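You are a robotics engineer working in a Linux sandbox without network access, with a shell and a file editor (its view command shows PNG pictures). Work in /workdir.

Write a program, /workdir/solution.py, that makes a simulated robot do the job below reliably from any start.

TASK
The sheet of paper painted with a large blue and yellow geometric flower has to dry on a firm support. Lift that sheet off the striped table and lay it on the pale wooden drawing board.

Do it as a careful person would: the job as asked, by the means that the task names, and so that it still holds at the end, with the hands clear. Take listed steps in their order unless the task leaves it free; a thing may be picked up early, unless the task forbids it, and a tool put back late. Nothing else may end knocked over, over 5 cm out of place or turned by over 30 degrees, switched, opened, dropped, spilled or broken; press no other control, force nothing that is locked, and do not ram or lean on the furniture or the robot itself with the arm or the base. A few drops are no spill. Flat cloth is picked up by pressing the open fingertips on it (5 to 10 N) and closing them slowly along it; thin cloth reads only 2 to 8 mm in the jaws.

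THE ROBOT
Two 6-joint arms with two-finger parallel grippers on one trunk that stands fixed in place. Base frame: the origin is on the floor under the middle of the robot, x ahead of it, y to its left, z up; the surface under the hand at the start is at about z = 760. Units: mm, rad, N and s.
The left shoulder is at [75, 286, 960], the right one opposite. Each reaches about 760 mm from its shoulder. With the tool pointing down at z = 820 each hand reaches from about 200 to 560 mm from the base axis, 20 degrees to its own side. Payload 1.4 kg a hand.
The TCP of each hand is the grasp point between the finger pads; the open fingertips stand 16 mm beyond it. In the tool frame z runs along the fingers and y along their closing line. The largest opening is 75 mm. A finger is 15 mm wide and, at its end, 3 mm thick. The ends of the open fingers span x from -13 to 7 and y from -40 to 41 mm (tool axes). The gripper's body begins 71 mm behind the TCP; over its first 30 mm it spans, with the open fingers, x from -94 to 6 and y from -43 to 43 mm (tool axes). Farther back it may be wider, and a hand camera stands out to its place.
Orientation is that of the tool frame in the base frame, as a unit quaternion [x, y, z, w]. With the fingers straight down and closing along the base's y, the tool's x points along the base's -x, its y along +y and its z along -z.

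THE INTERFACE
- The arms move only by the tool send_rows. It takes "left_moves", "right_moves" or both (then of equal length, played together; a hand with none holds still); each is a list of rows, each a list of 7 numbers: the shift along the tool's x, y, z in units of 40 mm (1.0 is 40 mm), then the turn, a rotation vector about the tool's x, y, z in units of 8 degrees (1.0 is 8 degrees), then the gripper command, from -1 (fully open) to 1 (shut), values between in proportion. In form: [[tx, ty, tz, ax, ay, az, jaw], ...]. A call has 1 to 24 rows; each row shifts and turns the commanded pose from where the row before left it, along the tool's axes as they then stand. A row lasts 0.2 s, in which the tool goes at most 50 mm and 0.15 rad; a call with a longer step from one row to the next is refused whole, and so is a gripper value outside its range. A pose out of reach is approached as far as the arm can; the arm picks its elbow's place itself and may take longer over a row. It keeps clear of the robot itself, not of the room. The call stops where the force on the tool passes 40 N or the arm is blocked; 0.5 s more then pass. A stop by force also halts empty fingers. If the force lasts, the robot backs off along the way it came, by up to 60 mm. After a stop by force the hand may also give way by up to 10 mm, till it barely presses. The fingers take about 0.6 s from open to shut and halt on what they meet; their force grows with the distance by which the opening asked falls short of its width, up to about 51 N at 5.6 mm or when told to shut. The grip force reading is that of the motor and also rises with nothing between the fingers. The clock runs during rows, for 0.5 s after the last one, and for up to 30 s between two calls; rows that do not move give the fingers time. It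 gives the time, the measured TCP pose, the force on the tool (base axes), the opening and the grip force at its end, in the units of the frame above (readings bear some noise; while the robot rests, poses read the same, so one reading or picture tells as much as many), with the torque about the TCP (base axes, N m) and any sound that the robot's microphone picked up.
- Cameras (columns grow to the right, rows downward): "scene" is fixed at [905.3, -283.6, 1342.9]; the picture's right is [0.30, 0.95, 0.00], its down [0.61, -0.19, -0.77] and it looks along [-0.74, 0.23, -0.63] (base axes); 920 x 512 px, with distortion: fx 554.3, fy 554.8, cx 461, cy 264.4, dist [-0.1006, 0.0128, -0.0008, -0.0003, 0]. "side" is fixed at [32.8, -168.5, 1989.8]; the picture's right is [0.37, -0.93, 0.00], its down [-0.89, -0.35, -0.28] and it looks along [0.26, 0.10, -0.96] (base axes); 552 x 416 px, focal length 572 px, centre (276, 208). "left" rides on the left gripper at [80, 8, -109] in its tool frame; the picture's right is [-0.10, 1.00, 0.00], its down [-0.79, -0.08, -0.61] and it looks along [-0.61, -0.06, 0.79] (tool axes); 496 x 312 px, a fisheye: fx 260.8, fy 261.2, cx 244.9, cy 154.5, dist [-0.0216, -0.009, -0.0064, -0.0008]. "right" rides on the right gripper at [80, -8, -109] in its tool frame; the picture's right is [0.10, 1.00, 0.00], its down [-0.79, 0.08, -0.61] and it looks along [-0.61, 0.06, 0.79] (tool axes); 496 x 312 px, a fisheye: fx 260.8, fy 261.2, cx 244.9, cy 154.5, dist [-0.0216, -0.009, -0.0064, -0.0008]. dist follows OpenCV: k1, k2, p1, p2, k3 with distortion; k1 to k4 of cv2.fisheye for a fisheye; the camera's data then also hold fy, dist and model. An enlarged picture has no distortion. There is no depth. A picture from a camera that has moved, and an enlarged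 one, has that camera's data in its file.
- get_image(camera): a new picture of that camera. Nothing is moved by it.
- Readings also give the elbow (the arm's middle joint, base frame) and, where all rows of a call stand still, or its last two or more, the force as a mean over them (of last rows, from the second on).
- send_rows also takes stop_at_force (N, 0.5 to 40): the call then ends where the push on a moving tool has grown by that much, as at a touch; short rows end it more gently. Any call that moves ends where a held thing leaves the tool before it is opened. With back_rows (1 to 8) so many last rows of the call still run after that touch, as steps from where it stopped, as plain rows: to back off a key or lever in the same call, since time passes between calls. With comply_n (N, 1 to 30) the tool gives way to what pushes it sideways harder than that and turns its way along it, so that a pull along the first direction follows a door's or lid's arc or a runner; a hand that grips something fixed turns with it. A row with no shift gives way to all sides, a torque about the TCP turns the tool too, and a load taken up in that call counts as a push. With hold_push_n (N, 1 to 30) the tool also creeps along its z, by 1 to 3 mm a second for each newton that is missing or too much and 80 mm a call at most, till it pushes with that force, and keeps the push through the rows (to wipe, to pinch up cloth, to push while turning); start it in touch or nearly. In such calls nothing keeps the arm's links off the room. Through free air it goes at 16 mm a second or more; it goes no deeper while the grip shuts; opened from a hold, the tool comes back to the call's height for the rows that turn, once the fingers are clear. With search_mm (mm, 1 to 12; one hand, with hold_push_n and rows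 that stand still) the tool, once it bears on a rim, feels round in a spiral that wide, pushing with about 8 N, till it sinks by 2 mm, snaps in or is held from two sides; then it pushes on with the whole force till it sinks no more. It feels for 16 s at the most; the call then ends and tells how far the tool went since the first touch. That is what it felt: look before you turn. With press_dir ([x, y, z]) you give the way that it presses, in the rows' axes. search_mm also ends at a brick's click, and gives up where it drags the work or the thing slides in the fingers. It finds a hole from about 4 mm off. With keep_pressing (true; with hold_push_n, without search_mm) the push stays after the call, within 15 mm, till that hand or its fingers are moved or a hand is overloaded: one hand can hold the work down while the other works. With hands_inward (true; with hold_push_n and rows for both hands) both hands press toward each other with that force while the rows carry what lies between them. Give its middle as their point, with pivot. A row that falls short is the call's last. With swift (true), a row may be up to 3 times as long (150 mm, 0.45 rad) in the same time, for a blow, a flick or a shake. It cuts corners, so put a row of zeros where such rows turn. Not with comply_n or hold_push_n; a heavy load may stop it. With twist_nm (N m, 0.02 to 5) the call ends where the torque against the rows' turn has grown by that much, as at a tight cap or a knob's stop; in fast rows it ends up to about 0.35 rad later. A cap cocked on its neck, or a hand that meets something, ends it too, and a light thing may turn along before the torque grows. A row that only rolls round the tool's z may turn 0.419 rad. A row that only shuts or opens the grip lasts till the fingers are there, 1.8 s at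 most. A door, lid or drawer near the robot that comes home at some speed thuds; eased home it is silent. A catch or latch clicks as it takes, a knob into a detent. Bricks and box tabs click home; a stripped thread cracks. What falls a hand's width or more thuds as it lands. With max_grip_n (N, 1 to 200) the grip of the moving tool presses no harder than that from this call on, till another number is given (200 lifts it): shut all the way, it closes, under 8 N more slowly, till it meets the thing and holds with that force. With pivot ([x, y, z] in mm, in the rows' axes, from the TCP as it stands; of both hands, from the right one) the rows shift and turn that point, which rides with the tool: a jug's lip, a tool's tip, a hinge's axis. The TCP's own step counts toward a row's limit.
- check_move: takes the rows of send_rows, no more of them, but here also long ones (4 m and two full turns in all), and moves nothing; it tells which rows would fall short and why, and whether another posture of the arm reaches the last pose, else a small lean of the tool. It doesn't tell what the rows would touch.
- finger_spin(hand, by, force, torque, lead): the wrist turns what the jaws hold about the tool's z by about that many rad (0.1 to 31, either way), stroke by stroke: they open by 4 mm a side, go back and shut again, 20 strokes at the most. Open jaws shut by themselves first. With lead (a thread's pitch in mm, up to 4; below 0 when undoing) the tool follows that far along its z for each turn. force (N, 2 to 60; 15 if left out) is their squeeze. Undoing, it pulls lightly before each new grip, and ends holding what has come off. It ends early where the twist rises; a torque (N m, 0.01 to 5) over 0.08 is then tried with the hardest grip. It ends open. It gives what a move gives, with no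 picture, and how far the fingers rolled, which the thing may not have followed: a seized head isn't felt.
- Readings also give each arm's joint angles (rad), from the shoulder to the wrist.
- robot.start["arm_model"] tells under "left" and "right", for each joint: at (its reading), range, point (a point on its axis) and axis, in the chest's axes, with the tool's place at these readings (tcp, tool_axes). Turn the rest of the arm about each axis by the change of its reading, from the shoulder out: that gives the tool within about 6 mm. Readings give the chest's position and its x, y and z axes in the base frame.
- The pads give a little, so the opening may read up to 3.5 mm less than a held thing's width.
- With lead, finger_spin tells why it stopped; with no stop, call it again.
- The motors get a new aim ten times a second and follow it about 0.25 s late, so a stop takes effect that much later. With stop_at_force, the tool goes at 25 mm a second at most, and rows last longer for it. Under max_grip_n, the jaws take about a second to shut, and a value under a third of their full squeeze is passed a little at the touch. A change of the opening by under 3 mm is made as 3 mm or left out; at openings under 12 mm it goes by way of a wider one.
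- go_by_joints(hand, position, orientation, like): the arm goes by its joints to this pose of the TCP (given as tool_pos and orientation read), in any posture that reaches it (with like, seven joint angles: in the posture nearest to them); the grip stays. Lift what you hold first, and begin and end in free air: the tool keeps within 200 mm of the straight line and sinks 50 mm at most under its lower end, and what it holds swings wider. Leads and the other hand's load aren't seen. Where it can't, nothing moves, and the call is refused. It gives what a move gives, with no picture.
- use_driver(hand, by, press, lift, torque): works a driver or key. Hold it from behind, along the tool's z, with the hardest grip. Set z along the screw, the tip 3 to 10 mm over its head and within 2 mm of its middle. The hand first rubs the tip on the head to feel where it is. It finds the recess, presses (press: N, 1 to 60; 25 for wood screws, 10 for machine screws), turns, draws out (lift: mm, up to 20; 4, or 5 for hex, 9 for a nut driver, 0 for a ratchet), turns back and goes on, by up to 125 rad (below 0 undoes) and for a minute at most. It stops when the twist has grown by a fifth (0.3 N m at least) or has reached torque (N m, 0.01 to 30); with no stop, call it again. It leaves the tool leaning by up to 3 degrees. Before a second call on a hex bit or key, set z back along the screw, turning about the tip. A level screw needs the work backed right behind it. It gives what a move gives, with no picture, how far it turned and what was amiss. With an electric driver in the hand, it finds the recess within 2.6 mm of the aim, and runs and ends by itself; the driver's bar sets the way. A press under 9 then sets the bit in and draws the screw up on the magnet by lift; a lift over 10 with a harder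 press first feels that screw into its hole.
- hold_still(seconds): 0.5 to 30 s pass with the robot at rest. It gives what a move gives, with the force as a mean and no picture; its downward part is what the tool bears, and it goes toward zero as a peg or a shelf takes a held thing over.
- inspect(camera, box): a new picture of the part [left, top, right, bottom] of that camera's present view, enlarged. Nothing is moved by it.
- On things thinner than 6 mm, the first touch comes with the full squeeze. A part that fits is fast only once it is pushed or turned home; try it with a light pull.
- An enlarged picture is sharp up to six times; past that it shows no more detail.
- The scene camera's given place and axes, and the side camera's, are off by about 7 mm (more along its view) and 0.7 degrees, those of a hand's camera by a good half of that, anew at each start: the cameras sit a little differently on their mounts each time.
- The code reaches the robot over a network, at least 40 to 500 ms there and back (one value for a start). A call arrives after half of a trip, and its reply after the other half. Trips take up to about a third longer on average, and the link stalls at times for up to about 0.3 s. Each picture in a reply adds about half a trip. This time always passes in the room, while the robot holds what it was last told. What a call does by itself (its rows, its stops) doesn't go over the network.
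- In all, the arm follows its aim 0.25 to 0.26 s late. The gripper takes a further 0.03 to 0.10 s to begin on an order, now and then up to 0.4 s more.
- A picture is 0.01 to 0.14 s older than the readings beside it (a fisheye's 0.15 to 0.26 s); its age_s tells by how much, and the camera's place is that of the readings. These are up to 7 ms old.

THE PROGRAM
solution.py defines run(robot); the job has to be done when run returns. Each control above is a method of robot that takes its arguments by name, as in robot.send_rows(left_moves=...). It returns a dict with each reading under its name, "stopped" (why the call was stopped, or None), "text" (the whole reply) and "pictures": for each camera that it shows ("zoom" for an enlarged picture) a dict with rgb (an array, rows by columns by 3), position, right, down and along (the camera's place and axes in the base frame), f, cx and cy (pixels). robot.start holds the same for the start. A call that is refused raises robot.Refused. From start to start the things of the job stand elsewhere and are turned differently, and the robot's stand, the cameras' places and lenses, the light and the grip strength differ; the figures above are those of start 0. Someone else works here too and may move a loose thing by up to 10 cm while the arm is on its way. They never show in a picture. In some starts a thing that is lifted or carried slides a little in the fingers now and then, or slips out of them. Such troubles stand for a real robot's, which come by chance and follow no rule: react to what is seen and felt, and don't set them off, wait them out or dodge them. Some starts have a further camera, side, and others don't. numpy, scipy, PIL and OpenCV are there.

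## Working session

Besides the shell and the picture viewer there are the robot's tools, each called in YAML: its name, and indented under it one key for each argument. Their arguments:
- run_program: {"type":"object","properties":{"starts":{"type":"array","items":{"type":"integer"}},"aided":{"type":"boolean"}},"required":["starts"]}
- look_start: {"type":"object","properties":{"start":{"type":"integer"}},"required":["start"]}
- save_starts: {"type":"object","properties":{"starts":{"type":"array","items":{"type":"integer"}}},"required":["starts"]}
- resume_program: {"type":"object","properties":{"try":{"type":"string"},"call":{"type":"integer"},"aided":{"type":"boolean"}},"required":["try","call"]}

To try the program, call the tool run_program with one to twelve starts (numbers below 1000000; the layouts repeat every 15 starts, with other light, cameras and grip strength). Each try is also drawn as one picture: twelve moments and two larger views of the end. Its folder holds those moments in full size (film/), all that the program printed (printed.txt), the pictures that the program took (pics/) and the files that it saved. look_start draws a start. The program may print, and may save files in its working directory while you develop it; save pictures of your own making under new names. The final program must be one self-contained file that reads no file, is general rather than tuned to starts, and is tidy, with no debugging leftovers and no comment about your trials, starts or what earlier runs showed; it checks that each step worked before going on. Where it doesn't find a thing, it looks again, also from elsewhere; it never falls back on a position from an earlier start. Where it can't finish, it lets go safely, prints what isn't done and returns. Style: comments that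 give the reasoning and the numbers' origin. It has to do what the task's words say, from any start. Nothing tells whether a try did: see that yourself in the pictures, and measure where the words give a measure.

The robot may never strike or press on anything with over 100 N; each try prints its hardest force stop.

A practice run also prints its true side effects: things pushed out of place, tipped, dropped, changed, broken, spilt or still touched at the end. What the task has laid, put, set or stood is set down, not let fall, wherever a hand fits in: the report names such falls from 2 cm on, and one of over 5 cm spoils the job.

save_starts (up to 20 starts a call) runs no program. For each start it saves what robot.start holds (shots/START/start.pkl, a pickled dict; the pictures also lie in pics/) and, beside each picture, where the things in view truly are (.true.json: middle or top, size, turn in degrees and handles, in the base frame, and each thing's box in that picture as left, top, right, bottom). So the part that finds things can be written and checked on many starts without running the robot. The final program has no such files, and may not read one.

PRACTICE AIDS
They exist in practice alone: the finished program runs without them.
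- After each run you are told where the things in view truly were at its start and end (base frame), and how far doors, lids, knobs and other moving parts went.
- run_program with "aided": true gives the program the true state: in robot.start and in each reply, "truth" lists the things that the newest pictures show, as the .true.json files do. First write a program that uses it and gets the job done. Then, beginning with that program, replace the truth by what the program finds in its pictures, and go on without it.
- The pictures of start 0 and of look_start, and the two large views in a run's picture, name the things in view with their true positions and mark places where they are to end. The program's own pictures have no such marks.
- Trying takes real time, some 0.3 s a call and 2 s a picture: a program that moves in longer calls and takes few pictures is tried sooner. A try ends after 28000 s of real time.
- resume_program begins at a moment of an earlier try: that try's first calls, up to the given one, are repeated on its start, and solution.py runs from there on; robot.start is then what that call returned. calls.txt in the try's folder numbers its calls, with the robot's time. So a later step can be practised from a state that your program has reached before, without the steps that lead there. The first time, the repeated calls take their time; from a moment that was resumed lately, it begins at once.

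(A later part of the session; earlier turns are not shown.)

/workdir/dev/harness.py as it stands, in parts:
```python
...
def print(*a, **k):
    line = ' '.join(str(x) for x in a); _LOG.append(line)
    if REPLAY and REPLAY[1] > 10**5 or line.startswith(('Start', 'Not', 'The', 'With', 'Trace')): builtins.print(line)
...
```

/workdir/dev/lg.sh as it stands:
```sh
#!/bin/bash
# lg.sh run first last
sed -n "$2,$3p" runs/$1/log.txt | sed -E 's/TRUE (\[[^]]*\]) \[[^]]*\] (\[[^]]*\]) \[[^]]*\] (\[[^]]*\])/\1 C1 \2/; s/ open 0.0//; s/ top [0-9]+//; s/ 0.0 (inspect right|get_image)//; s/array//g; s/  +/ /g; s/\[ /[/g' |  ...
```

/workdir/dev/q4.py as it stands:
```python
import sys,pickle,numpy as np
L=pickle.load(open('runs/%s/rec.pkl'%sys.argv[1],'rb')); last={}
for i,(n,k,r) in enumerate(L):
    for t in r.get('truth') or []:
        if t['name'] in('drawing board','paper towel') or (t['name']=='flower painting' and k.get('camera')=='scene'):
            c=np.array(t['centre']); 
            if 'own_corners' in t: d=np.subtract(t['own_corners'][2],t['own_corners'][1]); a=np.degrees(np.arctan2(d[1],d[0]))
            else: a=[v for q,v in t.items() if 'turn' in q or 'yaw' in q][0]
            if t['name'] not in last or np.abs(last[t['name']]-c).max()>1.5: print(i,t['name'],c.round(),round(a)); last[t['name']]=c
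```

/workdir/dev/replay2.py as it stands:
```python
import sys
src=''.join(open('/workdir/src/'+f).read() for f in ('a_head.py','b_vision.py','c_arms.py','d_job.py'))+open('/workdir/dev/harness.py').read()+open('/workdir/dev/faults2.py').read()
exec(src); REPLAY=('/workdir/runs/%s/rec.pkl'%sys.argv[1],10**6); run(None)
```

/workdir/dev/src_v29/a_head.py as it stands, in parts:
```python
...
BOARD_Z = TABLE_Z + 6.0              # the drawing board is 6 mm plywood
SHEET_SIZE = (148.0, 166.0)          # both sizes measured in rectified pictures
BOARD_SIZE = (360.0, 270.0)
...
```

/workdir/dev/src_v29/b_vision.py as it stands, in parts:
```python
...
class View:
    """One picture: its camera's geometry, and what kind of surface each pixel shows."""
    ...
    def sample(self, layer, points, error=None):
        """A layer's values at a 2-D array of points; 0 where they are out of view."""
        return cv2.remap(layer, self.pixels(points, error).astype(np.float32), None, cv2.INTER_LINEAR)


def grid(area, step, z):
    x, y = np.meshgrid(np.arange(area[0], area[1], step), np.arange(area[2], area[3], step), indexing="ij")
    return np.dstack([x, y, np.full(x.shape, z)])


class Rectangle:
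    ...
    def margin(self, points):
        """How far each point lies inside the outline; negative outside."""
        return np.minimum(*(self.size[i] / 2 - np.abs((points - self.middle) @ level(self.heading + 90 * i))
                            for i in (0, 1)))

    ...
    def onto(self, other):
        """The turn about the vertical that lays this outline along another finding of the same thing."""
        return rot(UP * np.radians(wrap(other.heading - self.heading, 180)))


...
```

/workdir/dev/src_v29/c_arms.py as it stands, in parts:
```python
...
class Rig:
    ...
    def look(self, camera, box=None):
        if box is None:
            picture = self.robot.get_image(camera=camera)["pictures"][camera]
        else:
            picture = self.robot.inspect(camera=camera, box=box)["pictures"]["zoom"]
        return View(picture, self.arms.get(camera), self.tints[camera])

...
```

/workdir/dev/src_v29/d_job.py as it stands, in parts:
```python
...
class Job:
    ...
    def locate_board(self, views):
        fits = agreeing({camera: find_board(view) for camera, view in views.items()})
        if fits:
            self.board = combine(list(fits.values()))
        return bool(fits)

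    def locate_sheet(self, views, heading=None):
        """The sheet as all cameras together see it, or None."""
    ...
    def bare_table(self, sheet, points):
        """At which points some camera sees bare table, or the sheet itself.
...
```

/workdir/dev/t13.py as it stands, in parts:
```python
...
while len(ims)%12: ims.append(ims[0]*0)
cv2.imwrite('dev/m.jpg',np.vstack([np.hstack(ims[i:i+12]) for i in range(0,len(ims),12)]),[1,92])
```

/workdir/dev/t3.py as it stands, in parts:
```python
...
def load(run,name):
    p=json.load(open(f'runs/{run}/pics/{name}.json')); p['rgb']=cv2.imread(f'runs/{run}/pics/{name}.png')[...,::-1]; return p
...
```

run_program:
  starts: [600,601,603,604,605,611,612,614]
  aided: true

```text
start 600: the program ran to its end; ended at 82 s after 62 calls; force stops 0; side effects: none; picture: runs/030_start600/film.png
truly, at the start (base frame, mm): flower painting middle [593.0, -120.0, 761.0], its own corners [[514.0, -38.0, 762.0], [525.0, -207.0, 763.0], [670.0, -200.0, 762.0], [664.0, -35.0, 762.0]], 0% lying open; drawing board middle [267.0, -72.0, 763.0], turned 88.0 degrees; paper towel middle [520.0, -295.0, 760.0], its own corners [[467.0, -214.0, 761.0], [440.0, -351.0, 760.0], [573.0, -377.0, 760.0], [599.0, -239.0, 761.0]], 0% lying open; mixing flap middle [540.0, -365.0, 772.0], turned to 180.0 degrees (shut 0.0, open 180.0); bronze pan middle [611.0, -275.0, 767.0], turned -90.0 degrees; copper pan middle [611.0, -291.0, 767.0], turned -90.0 degrees; deep gold pan middle [611.0, -307.0, 767.0], turned -90.0 degrees; pearl pink pan middle [611.0, -323.0, 767.0], turned -90.0 degrees; pale gold pan middle [611.0, -339.0, 767.0], turned -90.0 degrees; olive pan middle [633.0, -275.0, 767.0], turned -90.0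 degrees; sap green pan middle [633.0, -291.0, 767.0], turned -90.0 degrees; bright gold pan middle [611.0, -355.0, 767.0], turned -90.0 degrees; forest green pan middle [633.0, -307.0, 767.0], turned -90.0 degrees; indigo pan middle [633.0, -323.0, 767.0], turned -90.0 degrees; silver pan middle [610.0, -371.0, 767.0], turned -90.0 degrees; viridian pan middle [633.0, -339.0, 767.0], turned -90.0 degrees
truly, at the end (base frame, mm): flower painting middle [254.0, -74.0, 767.0], its own corners [[159.0, -135.0, 768.0], [326.0, -157.0, 769.0], [348.0, -14.0, 768.0], [185.0, 13.0, 768.0]], 0% lying open; drawing board middle [267.0, -72.0, 763.0], turned 88.0 degrees; paper towel middle [520.0, -295.0, 760.0], its own corners [[467.0, -214.0, 761.0], [440.0, -351.0, 760.0], [573.0, -377.0, 760.0], [599.0, -239.0, 761.0]], 0% lying open; blank sheet middle [525.0, 440.0, 760.0], its own corners [[445.0, 517.0, 761.0], [456.0, 352.0, 761.0], [606.0, 363.0, 761.0], [594.0, 527.0, 761.0]], 0% lying open; mixing flap middle [540.0, -365.0, 772.0], turned to 180.0 degrees (shut 0.0, open 180.0); bronze pan middle [611.0, -275.0, 767.0], turned -90.0 degrees; copper pan middle [611.0, -291.0, 767.0], turned -90.0 degrees; deep gold pan middle [611.0, -307.0, 767.0], turned -90.0 degrees; pearl pink pan middle [611.0, -323.0, 767.0], turned -90.0 degrees; pale gold pan middle [611.0, -339.0, 767.0], turned -90.0 degrees; olive pan middle [633.0, -275.0, 767.0], turned -90.0 degrees; bright gold pan middle [611.0, -355.0, 767.0], turned -90.0 degrees; sap green pan middle [633.0, -291.0, 767.0], turned -90.0 degrees; forest green pan middle [633.0, -307.0, 767.0], turned -90.0 degrees; silver pan middle [610.0, -371.0, 767.0], turned -90.0 degrees; indigo pan middle [633.0,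 -323.0, 767.0], turned -90.0 degrees
truly, parts that move: mixing flap turns from 0 (shut) to 180 (open) degrees: 180 at the start, 180 to 180 on the way, 180 at the end
The pick: heading 47 pull 8 lean 45
The painting lies on the drawing board.

start 601: the program ran to its end; ended at 76 s after 57 calls; force stops 0; side effects: none; picture: runs/030_start601/film.png
truly, at the start (base frame, mm): flower painting middle [593.0, -70.0, 761.0], its own corners [[514.0, 12.0, 762.0], [525.0, -157.0, 763.0], [670.0, -150.0, 762.0], [664.0, 15.0, 762.0]], 0% lying open; drawing board middle [282.0, 79.0, 763.0], turned -104.0 degrees; paper towel middle [520.0, -245.0, 760.0], its own corners [[467.0, -164.0, 761.0], [440.0, -301.0, 760.0], [573.0, -327.0, 760.0], [599.0, -189.0, 761.0]], 0% lying open; mixing flap middle [540.0, -315.0, 772.0], turned to 180.0 degrees (shut 0.0, open 180.0); bronze pan middle [611.0, -225.0, 767.0], turned -90.0 degrees; copper pan middle [611.0, -241.0, 767.0], turned -90.0 degrees; deep gold pan middle [611.0, -257.0, 767.0], turned -90.0 degrees; pearl pink pan middle [611.0, -273.0, 767.0], turned -90.0 degrees; pale gold pan middle [611.0, -289.0, 767.0], turned -90.0 degrees; olive pan middle [633.0, -225.0, 767.0], turned -90.0 degrees; sap green pan middle [633.0, -241.0, 767.0], turned -90.0 degrees; bright gold pan middle [611.0, -305.0, 767.0], turned -90.0 degrees; forest green pan middle [633.0, -257.0, 767.0], turned -90.0 degrees; indigo pan middle [633.0, -273.0, 767.0], turned -90.0 degrees; silver pan middle [610.0, -321.0, 767.0], turned -90.0 degrees; viridian pan middle [633.0, -289.0, 767.0], turned -90.0 degrees
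truly, at the end (base frame, mm): flower painting middle [274.0, 86.0, 767.0], its own corners [[172.0, 35.0, 768.0], [337.0, -5.0, 769.0], [374.0, 135.0, 768.0], [214.0, 179.0, 768.0]], 0% lying open; drawing board middle [282.0, 79.0, 763.0], turned -104.0 degrees; paper towel middle [520.0, -245.0, 760.0], its own corners [[467.0, -164.0, 761.0], [440.0, -301.0, 760.0], [573.0, -327.0, 760.0], [599.0, -189.0, 761.0]], 0% lying open; mixing flap middle [540.0, -315.0, 772.0], turned to 180.0 degrees (shut 0.0, open 180.0); blank sheet middle [525.0, 490.0, 760.0], its own corners [[445.0, 567.0, 761.0], [456.0, 402.0, 761.0], [606.0, 413.0, 761.0], [594.0, 577.0, 761.0]], 0% lying open; bronze pan middle [611.0, -225.0, 767.0], turned -90.0 degrees; copper pan middle [611.0, -241.0, 767.0], turned -90.0 degrees; deep gold pan middle [611.0, -257.0, 767.0], turned -90.0 degrees; pearl pink pan middle [611.0, -273.0, 767.0], turned -90.0 degrees; pale gold pan middle [611.0, -289.0, 767.0], turned -90.0 degrees; bright gold pan middle [611.0, -305.0, 767.0], turned -90.0 degrees; silver pan middle [610.0, -321.0, 767.0], turned -90.0 degrees; olive pan middle [633.0, -225.0, 767.0], turned -90.0 degrees; pearl blue pan middle [610.0, -337.0, 767.0], turned -90.0 degrees; sap green pan middle [633.0, -241.0, 767.0], turned -90.0 degrees; forest green pan middle [633.0, -257.0, 767.0], turned -90.0 degrees
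truly, parts that move: mixing flap turns from 0 (shut) to 180 (open) degrees: 180 at the start, 180 to 180 on the way, 180 at the end
The pick: heading 47 pull 8 lean 45
The painting lies on the drawing board.

start 603: the program ran to its end; ended at 65 s after 60 calls; force stops 0; side effects: none; picture: runs/030_start603/film.png
truly, at the start (base frame, mm): flower painting middle [643.0, -70.0, 761.0], its own corners [[564.0, 12.0, 762.0], [575.0, -157.0, 763.0], [720.0, -150.0, 762.0], [714.0, 15.0, 762.0]], 0% lying open; drawing board middle [369.0, 77.0, 763.0], turned -106.0 degrees; paper towel middle [570.0, -245.0, 760.0], its own corners [[517.0, -164.0, 761.0], [490.0, -301.0, 760.0], [623.0, -327.0, 760.0], [649.0, -189.0, 761.0]], 0% lying open; brush drawer middle [396.0, 290.0, 648.0], slid to 0.0 (shut 0.0, open 300.0); mixing flap middle [590.0, -315.0, 772.0], turned to 180.0 degrees (shut 0.0, open 180.0); bronze pan middle [661.0, -225.0, 767.0], turned -90.0 degrees; copper pan middle [661.0, -241.0, 767.0], turned -90.0 degrees; deep gold pan middle [661.0, -257.0, 767.0], turned -90.0 degrees; pearl pink pan middle [661.0, -273.0, 767.0], turned -90.0 degrees; olive pan middle [683.0, -225.0, 767.0], turned -90.0 degrees; pale gold pan middle [661.0, -289.0, 767.0], turned -90.0 degrees; sap green pan middle [683.0, -241.0, 767.0], turned -90.0 degrees; forest green pan middle [683.0, -257.0, 767.0], turned -90.0 degrees; bright gold pan middle [661.0, -305.0, 767.0], turned -90.0 degrees; indigo pan middle [683.0, -273.0, 767.0], turned -90.0 degrees; silver pan middle [660.0, -321.0, 767.0], turned -90.0 degrees
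truly, at the end (base frame, mm): flower painting middle [371.0, 82.0, 767.0], its own corners [[265.0, 41.0, 768.0], [425.0, -14.0, 769.0], [475.0, 123.0, 768.0], [320.0, 181.0, 768.0]], 0% lying open; drawing board middle [369.0, 77.0, 763.0], turned -106.0 degrees; brush drawer middle [396.0, 290.0, 648.0], slid to 0.0 (shut 0.0, open 300.0); paper towel middle [570.0, -245.0, 760.0], its own corners [[517.0, -164.0, 761.0], [490.0, -301.0, 760.0], [623.0, -327.0, 760.0], [649.0, -189.0, 761.0]], 0% lying open; mixing flap middle [590.0, -315.0, 772.0], turned to 180.0 degrees (shut 0.0, open 180.0); blank sheet middle [575.0, 490.0, 760.0], its own corners [[495.0, 567.0, 761.0], [506.0, 402.0, 761.0], [656.0, 413.0, 761.0], [644.0, 577.0, 761.0]], 0% lying open; bronze pan middle [661.0, -225.0, 767.0], turned -90.0 degrees; copper pan middle [661.0, -241.0, 767.0], turned -90.0 degrees; deep gold pan middle [661.0, -257.0, 767.0], turned -90.0 degrees; pearl pink pan middle [661.0, -273.0, 767.0], turned -90.0 degrees; pale gold pan middle [661.0, -289.0, 767.0], turned -90.0 degrees; bright gold pan middle [661.0, -305.0, 767.0], turned -90.0 degrees; silver pan middle [660.0, -321.0, 767.0], turned -90.0 degrees; pearl blue pan middle [660.0, -337.0, 767.0], turned -90.0 degrees; olive pan middle [683.0, -225.0, 767.0], turned -90.0 degrees; sap green pan middle [683.0, -241.0, 767.0], turned -90.0 degrees
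truly, parts that move: brush drawer slides from 0 (shut) to 300 (open) mm: 0 at the start, 0 to 0 on the way, 0 at the end; mixing flap turns from 0 (shut) to 180 (open) degrees: 180 at the start, 180 to 180 on the way, 180 at the end
The pick: heading 48 pull 0 lean 60
The painting lies on the drawing board.

start 604: the program ran to its end; ended at 71 s after 54 calls; force stops 0; side effects: none; picture: runs/030_start604/film.png
truly, at the start (base frame, mm): flower painting middle [643.0, -70.0, 761.0], its own corners [[564.0, 12.0, 762.0], [575.0, -156.0, 763.0], [720.0, -150.0, 762.0], [714.0, 15.0, 762.0]], 0% lying open; drawing board middle [375.0, 212.0, 763.0], turned 90.0 degrees; paper towel middle [570.0, -245.0, 760.0], its own corners [[517.0, -164.0, 761.0], [490.0, -301.0, 760.0], [623.0, -327.0, 760.0], [649.0, -189.0, 761.0]], 0% lying open; mixing flap middle [590.0, -315.0, 772.0], turned to 180.0 degrees (shut 0.0, open 180.0); bronze pan middle [661.0, -225.0, 767.0], turned -90.0 degrees; copper pan middle [661.0, -241.0, 767.0], turned -90.0 degrees; deep gold pan middle [661.0, -257.0, 767.0], turned -90.0 degrees; pearl pink pan middle [661.0, -273.0, 767.0], turned -90.0 degrees; olive pan middle [683.0, -225.0, 767.0], turned -90.0 degrees; sap green pan middle [683.0, -241.0, 767.0], turned -90.0 degrees; pale gold pan middle [661.0, -289.0, 767.0], turned -90.0 degrees; forest green pan middle [683.0, -257.0, 767.0], turned -90.0 degrees; bright gold pan middle [661.0, -305.0, 767.0], turned -90.0 degrees; indigo pan middle [683.0, -273.0, 767.0], turned -90.0 degrees; silver pan middle [661.0, -321.0, 767.0], turned -90.0 degrees; viridian pan middle [683.0, -289.0, 767.0], turned -90.0 degrees
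truly, at the end (base frame, mm): flower painting middle [386.0, 203.0, 767.0], its own corners [[283.0, 154.0, 768.0], [447.0, 112.0, 769.0], [486.0, 251.0, 768.0], [327.0, 297.0, 768.0]], 0% lying open; drawing board middle [375.0, 212.0, 763.0], turned 90.0 degrees; paper towel middle [570.0, -245.0, 760.0], its own corners [[517.0, -164.0, 761.0], [490.0, -301.0, 760.0], [623.0, -327.0, 760.0], [649.0, -189.0, 761.0]], 0% lying open; mixing flap middle [590.0, -315.0, 772.0], turned to 180.0 degrees (shut 0.0, open 180.0); blank sheet middle [575.0, 490.0, 760.0], its own corners [[494.0, 567.0, 761.0], [506.0, 402.0, 761.0], [656.0, 413.0, 761.0], [644.0, 578.0, 761.0]], 0% lying open; bronze pan middle [661.0, -225.0, 767.0], turned -90.0 degrees; copper pan middle [661.0, -241.0, 767.0], turned -90.0 degrees; deep gold pan middle [661.0, -257.0, 767.0], turned -90.0 degrees; pearl pink pan middle [661.0, -273.0, 767.0], turned -90.0 degrees; pale gold pan middle [661.0, -289.0, 767.0], turned -90.0 degrees; bright gold pan middle [661.0, -305.0, 767.0], turned -90.0 degrees; silver pan middle [661.0, -321.0, 767.0], turned -90.0 degrees; pearl blue pan middle [660.0, -337.0, 767.0], turned -90.0 degrees; olive pan middle [683.0, -225.0, 767.0], turned -90.0 degrees; pearl green pan middle [660.0, -353.0, 767.0], turned -90.0 degrees; sap green pan middle [683.0, -241.0, 767.0], turned -90.0 degrees
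truly, parts that move: mixing flap turns from 0 (shut) to 180 (open) degrees: 180 at the start, 180 to 180 on the way, 180 at the end
The pick: heading 47 pull 0 lean 52
The painting lies on the drawing board.

start 605: the program ran to its end; ended at 67 s after 60 calls; force stops 0; side effects: none; picture: runs/030_start605/film.png
truly, at the start (base frame, mm): flower painting middle [593.0, -70.0, 761.0], its own corners [[514.0, 12.0, 762.0], [525.0, -157.0, 763.0], [670.0, -150.0, 762.0], [664.0, 15.0, 762.0]], 0% lying open; drawing board middle [419.0, 163.0, 763.0], turned 1.0 degrees; paper towel middle [520.0, -245.0, 760.0], its own corners [[467.0, -164.0, 761.0], [440.0, -301.0, 760.0], [573.0, -327.0, 760.0], [599.0, -189.0, 761.0]], 0% lying open; blank sheet middle [525.0, 490.0, 760.0], its own corners [[445.0, 567.0, 761.0], [456.0, 402.0, 761.0], [606.0, 413.0, 761.0], [594.0, 577.0, 761.0]], 0% lying open; mixing flap middle [540.0, -315.0, 772.0], turned to 180.0 degrees (shut 0.0, open 180.0); bronze pan middle [611.0, -225.0, 767.0], turned -90.0 degrees; copper pan middle [611.0, -241.0, 767.0], turned -90.0 degrees; kneaded eraser middle [714.0, 108.0, 766.0]; deep gold pan middle [611.0, -257.0, 767.0], turned -90.0 degrees
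truly, at the end (base frame, mm): flower painting middle [418.0, 175.0, 767.0], its own corners [[314.0, 130.0, 768.0], [476.0, 82.0, 769.0], [520.0, 220.0, 768.0], [362.0, 271.0, 768.0]], 0% lying open; drawing board middle [419.0, 163.0, 763.0], turned 1.0 degrees; paper towel middle [520.0, -245.0, 760.0], its own corners [[467.0, -164.0, 761.0], [440.0, -301.0, 760.0], [573.0, -327.0, 760.0], [599.0, -189.0, 761.0]], 0% lying open; mixing flap middle [540.0, -315.0, 772.0], turned to 180.0 degrees (shut 0.0, open 180.0); blank sheet middle [525.0, 490.0, 760.0], its own corners [[445.0, 567.0, 761.0], [456.0, 402.0, 761.0], [606.0, 413.0, 761.0], [594.0, 577.0, 761.0]], 0% lying open; bronze pan middle [611.0, -225.0, 767.0], turned -90.0 degrees; copper pan middle [611.0, -241.0, 767.0], turned -90.0 degrees; deep gold pan middle [611.0, -257.0, 767.0], turned -90.0 degrees; pearl pink pan middle [611.0, -273.0, 767.0], turned -90.0 degrees; pale gold pan middle [611.0, -289.0, 767.0], turned -90.0 degrees; bright gold pan middle [611.0, -305.0, 767.0], turned -90.0 degrees; silver pan middle [610.0, -321.0, 767.0], turned -90.0 degrees; olive pan middle [633.0, -225.0, 767.0], turned -90.0 degrees; sap green pan middle [633.0, -241.0, 767.0], turned -90.0 degrees; pearl blue pan middle [610.0, -337.0, 767.0], turned -90.0 degrees; forest green pan middle [633.0, -257.0, 767.0], turned -90.0 degrees
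truly, parts that move: mixing flap turns from 0 (shut) to 180 (open) degrees: 180 at the start, 180 to 180 on the way, 180 at the end
The pick: heading 47 pull 0 lean 45
The painting lies on the drawing board.

start 611: the program ran to its end; ended at 228 s after 143 calls; force stops 0; side effects: none; picture: runs/030_start611/film.png
truly, at the start (base frame, mm): flower painting middle [643.0, -70.0, 761.0], its own corners [[564.0, 12.0, 762.0], [575.0, -157.0, 763.0], [720.0, -150.0, 762.0], [714.0, 15.0, 762.0]], 0% lying open; drawing board middle [363.0, 99.0, 763.0], turned -67.0 degrees; paper towel middle [570.0, -245.0, 760.0], its own corners [[517.0, -164.0, 761.0], [490.0, -301.0, 760.0], [623.0, -327.0, 760.0], [649.0, -189.0, 761.0]], 0% lying open; mixing flap middle [590.0, -315.0, 772.0], turned to 180.0 degrees (shut 0.0, open 180.0); bronze pan middle [661.0, -225.0, 767.0], turned -90.0 degrees; copper pan middle [661.0, -241.0, 767.0], turned -90.0 degrees; deep gold pan middle [661.0, -257.0, 767.0], turned -90.0 degrees; pearl pink pan middle [661.0, -273.0, 767.0], turned -90.0 degrees; pale gold pan middle [661.0, -289.0, 767.0], turned -90.0 degrees; olive pan middle [683.0, -225.0, 767.0], turned -90.0 degrees; bright gold pan middle [661.0, -305.0, 767.0], turned -90.0 degrees; sap green pan middle [683.0, -241.0, 767.0], turned -90.0 degrees; forest green pan middle [683.0, -257.0, 767.0], turned -90.0 degrees; silver pan middle [660.0, -321.0, 767.0], turned -90.0 degrees; indigo pan middle [683.0, -273.0, 767.0], turned -90.0 degrees; pearl blue pan middle [660.0, -337.0, 767.0], turned -90.0 degrees
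truly, at the end (base frame, mm): flower painting middle [356.0, 136.0, 767.0], its own corners [[390.0, 245.0, 768.0], [247.0, 154.0, 769.0], [324.0, 30.0, 768.0], [465.0, 116.0, 768.0]], 0% lying open; drawing board middle [345.0, 130.0, 763.0], turned -62.0 degrees; paper towel middle [537.0, -270.0, 760.0], its own corners [[451.0, -225.0, 761.0], [495.0, -358.0, 760.0], [623.0, -316.0, 760.0], [580.0, -183.0, 761.0]], 0% lying open; mixing flap middle [590.0, -315.0, 772.0], turned to 180.0 degrees (shut 0.0, open 180.0); blank sheet middle [575.0, 490.0, 760.0], its own corners [[495.0, 567.0, 761.0], [506.0, 402.0, 761.0], [656.0, 413.0, 761.0], [644.0, 577.0, 761.0]], 0% lying open; bronze pan middle [661.0, -225.0, 767.0], turned -90.0 degrees; copper pan middle [661.0, -241.0, 767.0], turned -90.0 degrees; deep gold pan middle [661.0, -257.0, 767.0], turned -90.0 degrees; pearl pink pan middle [661.0, -273.0, 767.0], turned -90.0 degrees; pale gold pan middle [661.0, -289.0, 767.0], turned -90.0 degrees; bright gold pan middle [661.0, -305.0, 767.0], turned -90.0 degrees; silver pan middle [660.0, -321.0, 767.0], turned -90.0 degrees; pearl blue pan middle [660.0, -337.0, 767.0], turned -90.0 degrees; olive pan middle [683.0, -225.0, 767.0], turned -90.0 degrees; sap green pan middle [683.0, -241.0, 767.0], turned -90.0 degrees; forest green pan middle [683.0, -257.0, 767.0], turned -90.0 degrees
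truly, parts that move: mixing flap turns from 0 (shut) to 180 (open) degrees: 180 at the start, 180 to 180 on the way, 180 at the end
The pick: heading 47 pull 16 lean 60
Starting over: the hands do not reach far enough
The pick: heading 47 pull 0 lean 60
Starting over: the corner does not ride up the pad
The slide [623.1 -83.7 760. ] [-45.   0.   0.]
The slide [587.6 -96.2 760. ] [-45.  45.   0.]
The pick: heading 70 pull 0 lean 45
The painting lies on the drawing board.

start 612: the program ran to its end; ended at 132 s after 106 calls; force stops 0; side effects: none; picture: runs/030_start612/film.png
truly, at the start (base frame, mm): flower painting middle [643.0, -70.0, 761.0], its own corners [[564.0, 12.0, 762.0], [575.0, -157.0, 763.0], [720.0, -150.0, 762.0], [714.0, 15.0, 762.0]], 0% lying open; drawing board middle [353.0, 104.0, 763.0], turned 70.0 degrees; paper towel middle [570.0, -245.0, 760.0], its own corners [[517.0, -164.0, 761.0], [490.0, -301.0, 760.0], [623.0, -327.0, 760.0], [649.0, -189.0, 761.0]], 0% lying open; blank sheet middle [575.0, 490.0, 760.0], its own corners [[495.0, 567.0, 761.0], [506.0, 402.0, 761.0], [656.0, 413.0, 761.0], [644.0, 577.0, 761.0]], 0% lying open; mixing flap middle [590.0, -315.0, 772.0], turned to 180.0 degrees (shut 0.0, open 180.0); bronze pan middle [661.0, -225.0, 767.0], turned -90.0 degrees; copper pan middle [661.0, -241.0, 767.0], turned -90.0 degrees; deep gold pan middle [661.0, -257.0, 767.0], turned -90.0 degrees; pearl pink pan middle [661.0, -273.0, 767.0], turned -90.0 degrees; olive pan middle [683.0, -225.0, 767.0], turned -90.0 degrees; pale gold pan middle [661.0, -289.0, 767.0], turned -90.0 degrees; sap green pan middle [683.0, -241.0, 767.0], turned -90.0 degrees; kneaded eraser middle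 [764.0, 108.0, 766.0]; forest green pan middle [683.0, -257.0, 767.0], turned -90.0 degrees; bright gold pan middle [661.0, -305.0, 767.0], turned -90.0 degrees; indigo pan middle [683.0, -273.0, 767.0], turned -90.0 degrees
truly, at the end (base frame, mm): flower painting middle [342.0, 106.0, 767.0], its own corners [[240.0, 56.0, 768.0], [404.0, 16.0, 769.0], [441.0, 156.0, 768.0], [282.0, 200.0, 768.0]], 0% lying open; drawing board middle [353.0, 104.0, 763.0], turned 70.0 degrees; paper towel middle [570.0, -245.0, 760.0], its own corners [[517.0, -164.0, 761.0], [490.0, -301.0, 760.0], [623.0, -327.0, 760.0], [649.0, -189.0, 761.0]], 0% lying open; mixing flap middle [590.0, -315.0, 772.0], turned to 180.0 degrees (shut 0.0, open 180.0); blank sheet middle [575.0, 490.0, 760.0], its own corners [[495.0, 567.0, 761.0], [506.0, 402.0, 761.0], [656.0, 413.0, 761.0], [644.0, 577.0, 761.0]], 0% lying open; bronze pan middle [661.0, -225.0, 767.0], turned -90.0 degrees; copper pan middle [661.0, -241.0, 767.0], turned -90.0 degrees; deep gold pan middle [661.0, -257.0, 767.0], turned -90.0 degrees; pearl pink pan middle [661.0, -273.0, 767.0], turned -90.0 degrees; pale gold pan middle [661.0, -289.0, 767.0], turned -90.0 degrees; bright gold pan middle [661.0, -305.0, 767.0], turned -90.0 degrees; silver pan middle [660.0, -321.0, 767.0], turned -90.0 degrees; pearl blue pan middle [660.0, -337.0, 767.0], turned -90.0 degrees; olive pan middle [683.0, -225.0, 767.0], turned -90.0 degrees; sap green pan middle [683.0, -241.0, 767.0], turned -90.0 degrees; forest green pan middle [683.0, -257.0, 767.0], turned -90.0 degrees
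truly, parts that move: mixing flap turns from 0 (shut) to 180 (open) degrees: 180 at the start, 180 to 180 on the way, 180 at the end
The pick: heading 47 pull 0 lean 52
Starting over: the corner is not to be seen
The slide [632.  -75.8 760. ] [-15.  15.   0.]
The pick: heading 53 pull 0 lean 45
The painting lies on the drawing board.

start 614: the program ran to its end; ended at 64 s after 54 calls; force stops 0; side effects: none; picture: runs/030_start614/film.png
truly, at the start (base frame, mm): flower painting middle [593.0, -20.0, 761.0], its own corners [[514.0, 62.0, 762.0], [525.0, -107.0, 763.0], [670.0, -100.0, 762.0], [664.0, 65.0, 762.0]], 0% lying open; drawing board middle [337.0, 221.0, 763.0], turned 84.0 degrees; paper towel middle [520.0, -195.0, 760.0], its own corners [[467.0, -114.0, 761.0], [440.0, -251.0, 760.0], [573.0, -277.0, 760.0], [599.0, -139.0, 761.0]], 0% lying open; mixing flap middle [540.0, -265.0, 772.0], turned to 180.0 degrees (shut 0.0, open 180.0); bronze pan middle [611.0, -175.0, 767.0], turned -90.0 degrees; copper pan middle [611.0, -191.0, 767.0], turned -90.0 degrees; deep gold pan middle [611.0, -207.0, 767.0], turned -90.0 degrees; olive pan middle [633.0, -175.0, 767.0], turned -90.0 degrees; pearl pink pan middle [611.0, -223.0, 767.0], turned -90.0 degrees; sap green pan middle [633.0, -191.0, 767.0], turned -90.0 degrees; pale gold pan middle [611.0, -239.0, 767.0], turned -90.0 degrees; forest green pan middle [633.0, -207.0, 767.0], turned -90.0 degrees; bright gold pan middle [611.0, -255.0, 767.0], turned -90.0 degrees; indigo pan middle [633.0, -223.0, 767.0], turned -90.0 degrees; silver pan middle [610.0, -271.0, 767.0], turned -90.0 degrees; black pan middle [662.0, -175.0, 767.0], turned -90.0 degrees
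truly, at the end (base frame, mm): flower painting middle [316.0, 226.0, 767.0], its own corners [[217.0, 171.0, 768.0], [382.0, 137.0, 769.0], [414.0, 279.0, 768.0], [253.0, 317.0, 768.0]], 0% lying open; drawing board middle [337.0, 221.0, 763.0], turned 84.0 degrees; paper towel middle [520.0, -195.0, 760.0], its own corners [[467.0, -114.0, 761.0], [440.0, -251.0, 760.0], [573.0, -277.0, 760.0], [599.0, -139.0, 761.0]], 0% lying open; mixing flap middle [540.0, -265.0, 772.0], turned to 180.0 degrees (shut 0.0, open 180.0); blank sheet middle [525.0, 540.0, 760.0], its own corners [[445.0, 617.0, 761.0], [456.0, 452.0, 761.0], [606.0, 463.0, 761.0], [594.0, 627.0, 761.0]], 0% lying open; pearl pink pan middle [611.0, -223.0, 767.0], turned -90.0 degrees; deep gold pan middle [611.0, -207.0, 767.0], turned -90.0 degrees; pale gold pan middle [611.0, -239.0, 767.0], turned -90.0 degrees; copper pan middle [611.0, -191.0, 767.0], turned -90.0 degrees; bright gold pan middle [611.0, -255.0, 767.0], turned -90.0 degrees; bronze pan middle [611.0, -175.0, 767.0], turned -90.0 degrees; silver pan middle [610.0, -271.0, 767.0], turned -90.0 degrees; pearl blue pan middle [610.0, -287.0, 767.0], turned -90.0 degrees; mixing dish middle [495.0, -460.0, 767.0], turned -87.0 degrees; pearl green pan middle [610.0, -303.0, 767.0], turned -90.0 degrees; forest green pan middle [633.0, -207.0, 767.0], turned -90.0 degrees
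truly, parts that move: mixing flap turns from 0 (shut) to 180 (open) degrees: 180 at the start, 180 to 180 on the way, 180 at the end
The pick: heading 48 pull 8 lean 45
The painting lies on the drawing board.
```

```bash
cd /workdir; python3 dev/q4.py 030_start611; dev/lg.sh 030_start611 1 150 150 | grep -vE '^\[[0-9]+\] (scene )?\[' | head -120
```

```text
0 drawing board [363.  99. 763.] -67
0 paper towel [ 570. -245.  760.] -11
2 flower painting [643. -70. 761.] 3
59 flower painting [621. -86. 761.] -11
67 paper towel [ 567. -247.  760.] -10
68 drawing board [362. 101. 763.] -66
68 paper towel [ 544. -266.  760.] 10
69 paper towel [ 537. -270.  760.] 19
74 flower painting [581. -93. 761.] -48
82 drawing board [361. 105. 763.] -65
83 drawing board [357. 117. 763.] -62
84 drawing board [345. 130. 763.] -62
90 flower painting [546. -54. 761.] -65
128 flower painting [537. -98. 867.] -58
132 flower painting [350. 117. 867.] -53
140 flower painting [356. 136. 767.] -58
[1] 2.2 R [332.5 -219.3 1014.4] F[4.6 2.3 3.3] w 75.1/0 L [328.6 325.3 996.4] F[1.7 -0.1 0.6] w 75.1/0 
sheet scene [652. -81.] 3; right [640. -58.] 1; left [623. -80.] 1; side [638. -67.] 2;
Stock [643. -70. 761.] [368. 96. 766.] -183.0
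The pick: heading 47 pull 16 lean 60
[6] 10.3 R [574.1 -161.6 838.7] F[-7.5 -0.5 0.1] w 48.9/0 L [555.7 3.9 907.1] F[-4.3 2. 1.3] w 15.9/0 
sheet scene [652. -83.] 3; right [645. -61.] 3; left [637. -76.] -0; side [638. -69.] 2;
correct right [-0.6 -5.7 14.3] [2.3 -0.2 -0.9]
correct left [3.3 -0.8 9.6] [-1.2 2.2 2.7]
Starting over: the hands do not reach far enough
[12] 17.8 R [326.4 -219.4 1012.6] F[-0.1 -0.6 -1.8] w 75.1/0 L [327.8 319.6 994. ] F[2.1 -0.7 1.4] w 74.8/0 
sheet scene [652. -82.] 3; right [641. -59.] 2; left [622. -77.] 0; side [638. -67.] 2;
Stock [644. -70. 761.] [369. 95. 766.] -183.0
The pick: heading 47 pull 0 lean 60
[17] 26.7 R [574.1 -157.7 837.8] F[-5. 0.2 0. ] w 48.9/0 L [561.5 2.8 910.2] F[-4.1 2.2 1.4] w 16.2/0 
sheet scene [651. -82.] 3; right [645. -61.] 3; left [636. -76.] -0; side [638. -68.] 2;
correct right [-0.4 -5.9 13.4] [2.5 -0.3 -0.5]
correct left [3.7 -0.1 8.8] [-1.2 2.1 2.6]
[23] 32.7 L [655.6 -50. 793.1] F[-10.8 4.1 2.5] w 16.2/0 
[24] 34.6 L [661.9 -53.5 776.7] F[-0.6 0.7 3. ] w 16.2/0 
[25] 36.5 L [659.1 -48.8 775.7] F[7.6 -4.3 0.1] w 15.7/0 
[26] 37.9 L [656.6 -53.5 775.6] F[-5.8 3.8 5.5] w 15.9/0 
[27] 39.6 R [582.6 -144.9 791.2] F[-13.3 -3.2 1.8] w 48.9/0 
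corner [9.2 -6.6]
[29] 41.6 R [589. -149.4 783.8] F[-10.5 -0.8 0.9] w 48.9/0 
[30] 43.6 R [587.4 -147.3 780.2] F[8.4 -0.4 7.6] w 48.9/0 
[31] 45.2 R [586.5 -147.7 779.5] F[-9.3 -2.3 5.7] w 48.9/0 
corner [4.2 4.3]
[33] 47.2 R [579.9 -149.4 782. ] F[4.2 0.1 -2. ] w 48.9/0 
[34] 49.1 R [579.7 -147.5 780.3] F[3.7 -0.5 5.1] w 48.9/0 
[35] 50.8 R [579.3 -148.7 779.3] F[-6.1 -0.4 7.3] w 48.9/0 
corner [9. -0.6]
[37] 52.8 L [653.4 -56.7 775.7] F[7.1 -0.5 2. ] w 15.9/0 
corner [6. -1.2]
[39] 54.8 L [651.8 -57. 775.6] F[8.2 0.3 0.4] w 15.9/0 
corner [4.8 -1. ]
[41] 56.8 L [648.9 -58.1 775.6] F[6.1 -0.9 1.8] w 15.9/0 
corner [2.3 -0.3]
[43] 58.8 L [648.3 -59.7 775.9] F[6.1 0.1 1.8] w 15.9/0 
corner [1.6 -0.1]
[45] 61.4 R [576.1 -152. 782.1] F[6.3 0.5 4.4] w 48.9/0 L [645.9 -61.1 776.5] F[10.5 -3.1 -1.3] w 15.9/0 
[46] 63.5 R [571.9 -153.9 782.4] F[4.7 0.2 5.7] w 48.6/0 L [642.3 -64.6 775.4] F[-2.2 3.2 4.8] w 15.9/0 
[47] 65.5 R [567.5 -158.2 782.6] F[5.2 1.1 1.8] w 48.6/0 L [642.1 -65.6 775.9] F[2.3 1.2 2. ] w 15.9/0 
[48] 67.0 L [639.3 -68.4 776.1] F[5.8 -1. 2.5] w 15.9/0 
corner [-2.3 4.7]
[50] 69.1 L [636.7 -71.8 775.8] F[-0.7 1.4 2.8] w 15.7/0 
corner [-4.4 6.3]
Starting over: the corner does not ride up the pad
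[52] 71.1 L [633.9 -69.5 778.4] F[4.1 -1.9 -4.3] w 16.2/0 
[53] 73.2 L [599.7 -36.9 794.5] F[6.6 -2.6 -4.1] w 16.2/0 
[54] 74.4 L [598. -36.2 859.7] F[1.6 -1.6 -1.7] w 16.2/0 
[55] 75.9 R [564.4 -157.3 785.3] F[4.8 -0.7 -3.8] w 48.9/0 
[56] 78.1 R [525.4 -176.3 803. ] F[2.4 1.5 -4.6] w 48.9/0 
[57] 79.3 R [526.8 -174.7 872.5] F[-0.3 -0.6 -3.3] w 48.9/0 
[58] 82.7 R [332.3 -218.7 1015.8] F[-0.7 -1.8 -2.6] w 75.1/0 L [325. 319.3 992.1] F[1.7 0.5 0. ] w 74.8/0 
sheet scene [631. -95.] -11; right [623. -74.] -12; left [599. -96.] -13; side [617. -82.] -11;
Stock [623. -84. 761.] [369. 95. 766.] -194.0
The slide [623.1 -83.7 760. ] [-45. 0. 0.]
[63] 95.3 R [628.9 -82.6 910.7] F[-13.4 -4. -2.1] w 15.7/0 
[64] 97.6 R [625.5 -85. 802.9] F[-2.6 -0.4 1.6] w 15.7/0 
[65] 99.5 R [624.1 -83.8 774.9] F[0.3 -0.4 1.7] w 15.7/0 
[66] 101.5 R [629.7 -83.9 775.2] F[-4.2 -0.7 3. ] w 15.7/0 
[67] 103.6 R [607.9 -84.9 773.9] F[8.1 0.7 2.3] w 15.4/0 
[68] 105.6 R [586.7 -86.9 774.1] F[7.8 0. 2.5] w 15.4/0 
[69] 107.3 R [586.2 -84.8 799.2] F[8.9 1.7 -2.5] w 15.7/0 
[70] 108.8 R [586.3 -85.9 805.8] F[-0.9 -0.1 -2.3] w 15.7/0 
[71] 110.8 R [563.2 -100.2 823.9] F[5.7 0.2 -0.8] w 15.7/0 
[72] 112.1 R [563. -101.9 893.9] F[-3.5 0.8 -2.7] w 15.7/0 
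[73] 115.5 R [329.9 -221.5 1013.7] F[1.8 0.7 2.1] w 74.5/0 L [326.8 324.5 994. ] F[-2.4 -1.6 -1. ] w 74.8/0 
sheet scene [588. -111.] -48; right [586. -87.] -48; left [566. -101.] -51; side [584. -86.] -49;
Stock [588. -96. 761.] [369. 97. 766.] -180.0
The slide [587.6 -96.2 760. ] [-45. 45. 0.]
[78] 128.6 R [590.3 -99.3 911.5] F[-11.8 -3.4 -2.8] w 15.7/0 
[79] 130.8 R [586.5 -96.1 802.8] F[-7.3 -1.1 1.5] w 15.7/0 
[80] 132.7 R [591.7 -97.6 774.9] F[-3.2 -0.6 2.4] w 15.7/0 
[81] 134.6 R [593.8 -94.3 774. ] F[-1.7 -0.8 4.1] w 15.4/0 
[82] 136.7 R [585.9 -85. 773.9] F[8.7 0.2 0.9] w 15.4/0 
[83] 138.8 R [569.7 -68.3 774. ] F[5.6 -1.2 2.2] w 15.4/0 
[84] 140.8 R [555.8 -54.7 773.9] F[6.1 -1.3 2. ] w 15.4/0 
[85] 142.5 R [548.9 -49.6 796.3] F[-2.9 -1.1 -3.3] w 15.7/0 
[86] 144.0 R [549.5 -49. 801.9] F[5. 1.6 -3.8] w 15.7/0 
[87] 146.1 R [526.8 -61.7 818.4] F[4.6 2.2 -1.4] w 15.7/0 
[88] 147.3 R [529.5 -60.8 887.6] F[-0.9 0.7 -3.3] w 15.7/0 
[89] 150.8 R [328.5 -222.5 1010.5] F[4.5 1.3 3. ] w 75.1/0 L [329.6 322.4 994.6] F[1.1 2. 1.6] w 74.8/0 
sheet scene [551. -72.] -65; right [554. -55.] -64; left [540. -63.] -68; side [552. -52.] -65;
Stock [556. -60. 761.] [351. 126. 766.] -160.0
The pick: heading 70 pull 0 lean 45
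[94] 158.5 R [513.8 -168.4 835.1] F[-1.3 0.4 0.3] w 49.7/0 L [436.7 -20.3 901.4] F[-3.2 2.7 0.7] w 15.9/0 
sheet scene [550. -73.] -65; right [556. -50.] -63; left [550. -62.] -67; side [550. -51.] -65;
correct right [-1.6 -7. 10.8] [1.2 -2.7 -2. ]
correct left [4.8 -2.9 -2.2] [-1.2 -2.1 1.7]
[100] 164.5 L [552.2 -30. 809.7] F[-2. 1.2 1.7] w 15.9/0 
[101] 166.3 L [548.6 -30.3 778.1] F[0.7 0.1 1.9] w 15.9/0 
[102] 168.2 L [553.6 -31.4 777.7] F[-7.2 3.7 3.9] w 15.9/0 
[103] 170.1 L [549.2 -30.7 777. ] F[5.3 -3.3 1.9] w 15.7/0 
[104] 171.5 L [547.5 -33.9 776.9] F[-2. 3.1 4.4] w 15.7/0 
[105] 173.2 R [512.4 -147. 792.7] F[-7.7 -2.7 1.9] w 49.7/0 
corner [7.4 1.8]
[107] 175.2 R [509.1 -148.9 781.9] F[2.3 0.9 1.5] w 49.7/0 
[108] 177.1 R [509. -146.9 781.2] F[-9.2 -2.9 6.4] w 49.7/0 
[109] 178.7 R [508.1 -148.1 781.2] F[8.4 0. 7. ] w 49.4/0 
corner [6. 3.8]
[111] 180.8 L [549.4 -36. 777.1] F[-3.1 3.8 5.8] w 15.7/0 
corner [5.1 1.7]
```

View /workdir/runs/030_start611/film.png

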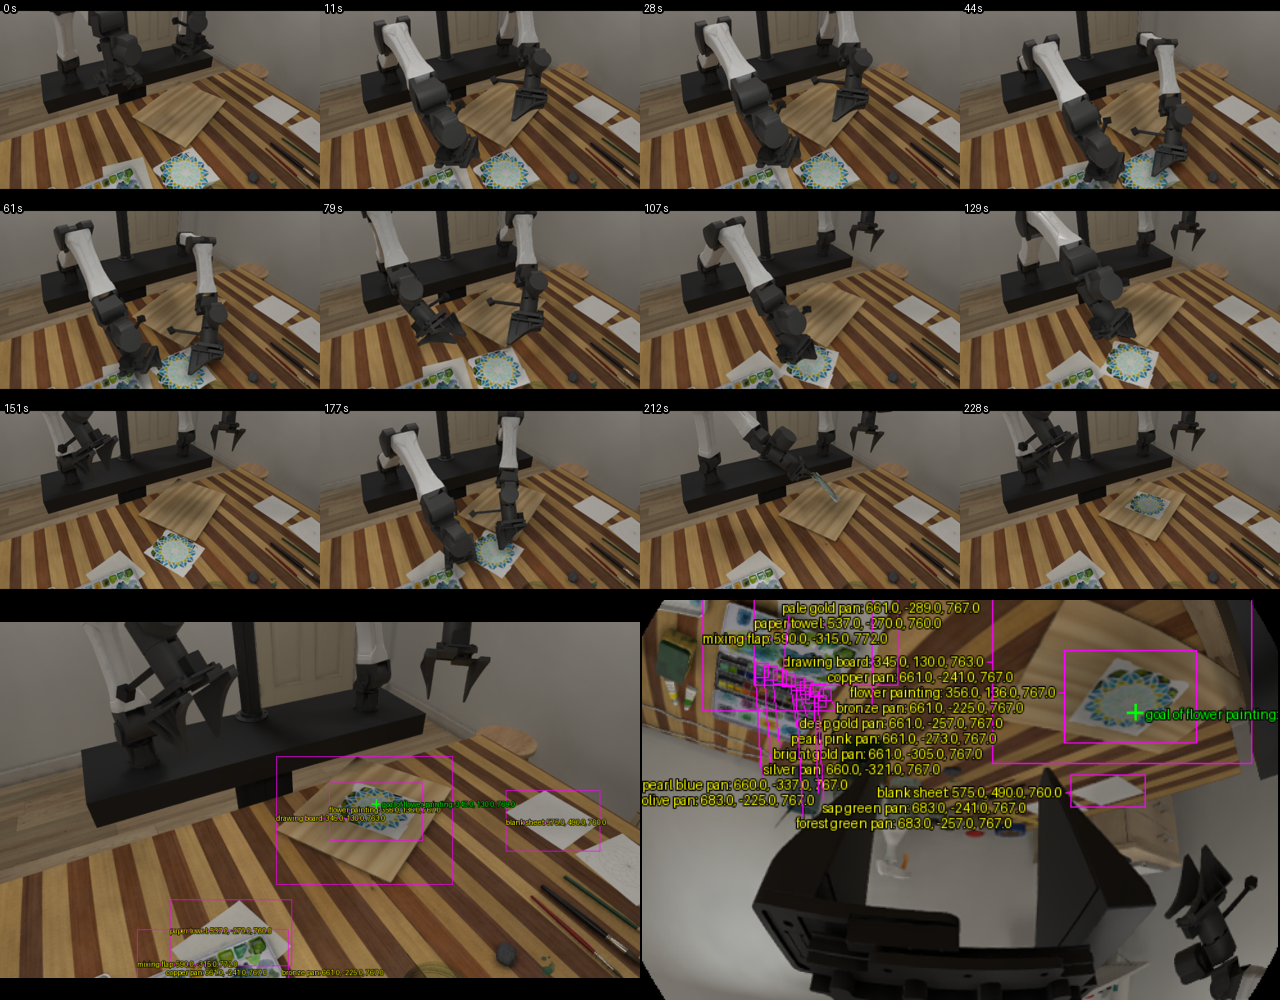

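```bash
cd /workdir; cat > dev/q5.py <<'E'
import sys,pickle,glob,numpy as np
for f in sorted(glob.glob('runs/02[2-9]*/rec.pkl')+glob.glob('runs/03*/rec.pkl')):
    L=pickle.load(open(f,'rb')); e=[]
    for name,k,r in L:
        if name=='send_rows' and r['left_tool_pos'][2]<800: e.append(r['left_joint angles'][3])
        elif name=='send_rows' and e and r['left_tool_pos'][2]>900: break
    P=[l.strip() for l in open(f.replace('rec.pkl','printed.txt')) if l.startswith(('The p','The s','Start'))]
    if e and min(e)<0.8: print(f.split('/')[1],'elbow %.2f'%min(e),P[:2])
E
python3 dev/q5.py; dev/lg.sh 030_start612 1 48 150 | grep -vE '^\[[0-9]+\] (scene )?\[' 
cat > dev/t15.py <<'E'
import sys,pickle,glob,json
exec(''.join(open('src/'+f).read() for f in ('a_head.py','b_vision.py','c_arms.py','d_job.py'))); np.set_printoptions(suppress=True,precision=0,linewidth=200)
rows=[]
for run_ in sys.argv[1:]:
    L=pickle.load(open('runs/%s/rec.pkl'%run_,'rb'))
    class R: start=L[0][2]
    j=Job(R); rig=j.rig; rig.state=L[1][2]; v={}
    for name,k,r in L[2:]:
        if name!='get_image': break
        c=k['camera']; v[c]=View(r['pictures'][c],rig.arms.get(c),rig.tints[c])
    j.locate_board(v); sheet=j.locate_sheet(v); P=sheet.middle+grid([-180,181]*2,1.5,0); ims=[]
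    for c,(view,fit) in j.sightings.items():
        ims.append(np.clip(view.sample(view.rgb,fit.middle+(P-sheet.middle)@fit.onto(sheet),fit.error)*1.2,0,255)[::-1,::-1,::-1].astype(np.uint8).copy()); cv2.putText(ims[-1],c,(2,14),0,.5,(0,0,255),2)
    while len(ims)<4: ims.append(ims[0]*0)
    b=j.bare_table(sheet,P); b=np.dstack([b*255.,b*255.,b*255.]); b[sheet.margin(P)>0]=(0,200,0); ims.append(b[::-1,::-1].astype(np.uint8))
    rows.append(np.hstack(ims))
cv2.imwrite('dev/m.jpg',np.vstack(rows),[1,90])
E
python3 dev/t15.py 030_start611 030_start612 030_start604 030_start605 030_start600
```

```text
023_start207 elbow 0.78 ['The painting lies on the drawing board.']
024_start11 elbow 0.59 ['The pick: heading 47 pull 16 lean 52', 'The painting lies on the drawing board.']
025_start4 elbow 0.72 ['The pick: heading 47 pull 8 lean 52', 'The slide [382.   67.4 766. ] [-14.4 137.5   0. ]']
028_start506 elbow 0.56 ['The pick: heading 48 pull 0 lean 52', 'Starting over: the corner does not ride up the pad']
028_start525 elbow 0.38 ['The pick: heading 47 pull 8 lean 45', 'Starting over: the left hand cannot reach [ 631. -110.  754.]']
029_start525 elbow 0.75 ['The pick: heading 47 pull 8 lean 45', 'The painting lies on the drawing board.']
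030_start603 elbow 0.79 ['The pick: heading 48 pull 0 lean 60', 'The painting lies on the drawing board.']
[1] 2.1 R [330.3 -220.6 1014.9] F[1.4 1.2 -0.3] w 75.0/0 L [330.1 324. 995.2] F[-0.3 -2.8 -2.3] w 75.0/0 
sheet scene [645. -86.] 2; right [635. -60.] 2; left [648. -65.] 4; side [632. -60.] 2;
Stock [636. -70. 761.] [353. 102. 766.] -291.0
The pick: heading 47 pull 0 lean 52
[6] 8.5 R [567.8 -161.8 837. ] F[-1.9 -0.9 0.3] w 49.0/0 L [552.1 -0.8 908.2] F[-3.9 1.2 0.5] w 16.2/0 
sheet scene [645. -86.] 2; right [640. -69.] 2; left [641. -67.] 2; side [629. -52.] 3;
correct right [-5.2 -1.7 1.3] [-0.7 1.8 0.3]
correct left [-4.8 -2.4 8.6] [0.9 0.3 0.9]
[12] 13.0 L [660. -46.4 798.2] F[-13.5 5.1 4.8] w 16.2/0 
[13] 14.7 L [663. -49.7 777.6] F[-0.8 -0.3 2.9] w 16.2/0 
[14] 16.4 L [660.9 -46. 776.2] F[4.9 -3.2 2.3] w 15.7/0 
[15] 17.9 L [656.3 -50.6 776.1] F[2.5 1.1 3.1] w 15.7/0 
[16] 19.3 R [579.6 -146.4 802.6] F[-12.8 -2.3 1.7] w 49.0/0 
corner [9.9 -11.8]
[18] 20.9 R [589. -154.2 796. ] F[-14.1 -0.7 1.8] w 49.0/0 
[19] 22.6 R [589.6 -150.9 787.1] F[1.6 0.1 5. ] w 49.0/0 
[20] 24.1 R [589.2 -151.9 785.3] F[-8.6 -0.9 8.2] w 48.6/0 
corner [4.8 0.6]
[22] 25.6 L [655.6 -51.1 775.9] F[-4. 2.6 4.9] w 15.8/0 
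corner [4.4 0.4]
[24] 27.4 L [655.6 -51.6 776.6] F[4.8 -0.7 1.2] w 15.8/0 
corner [3.9 0.1]
[26] 28.9 L [654.1 -53.8 776.1] F[3.5 0.4 2.5] w 15.8/0 
corner [1.9 -0.8]
[28] 30.6 L [652.7 -54.7 776.7] F[11.7 -3.5 -0.8] w 15.7/0 
corner None
Starting over: the corner is not to be seen
[30] 32.3 L [653.3 -51.5 779.4] F[12. -4.2 -6.3] w 16.2/0 
[31] 34.2 L [619.6 -20.6 793.6] F[10.4 -5. -5.1] w 16.2/0 
[32] 35.3 L [617.7 -20.3 860.3] F[4.9 -1.7 -2.9] w 16.2/0 
[33] 36.6 R [586.7 -151.6 789.8] F[7.6 0.6 -1.7] w 49.0/0 
[34] 38.5 R [574.6 -164.3 806.2] F[6.4 0.4 -1.6] w 49.0/0 
[35] 39.6 R [572.6 -163.2 878. ] F[-7.9 -1.5 -1. ] w 49.0/0 
```

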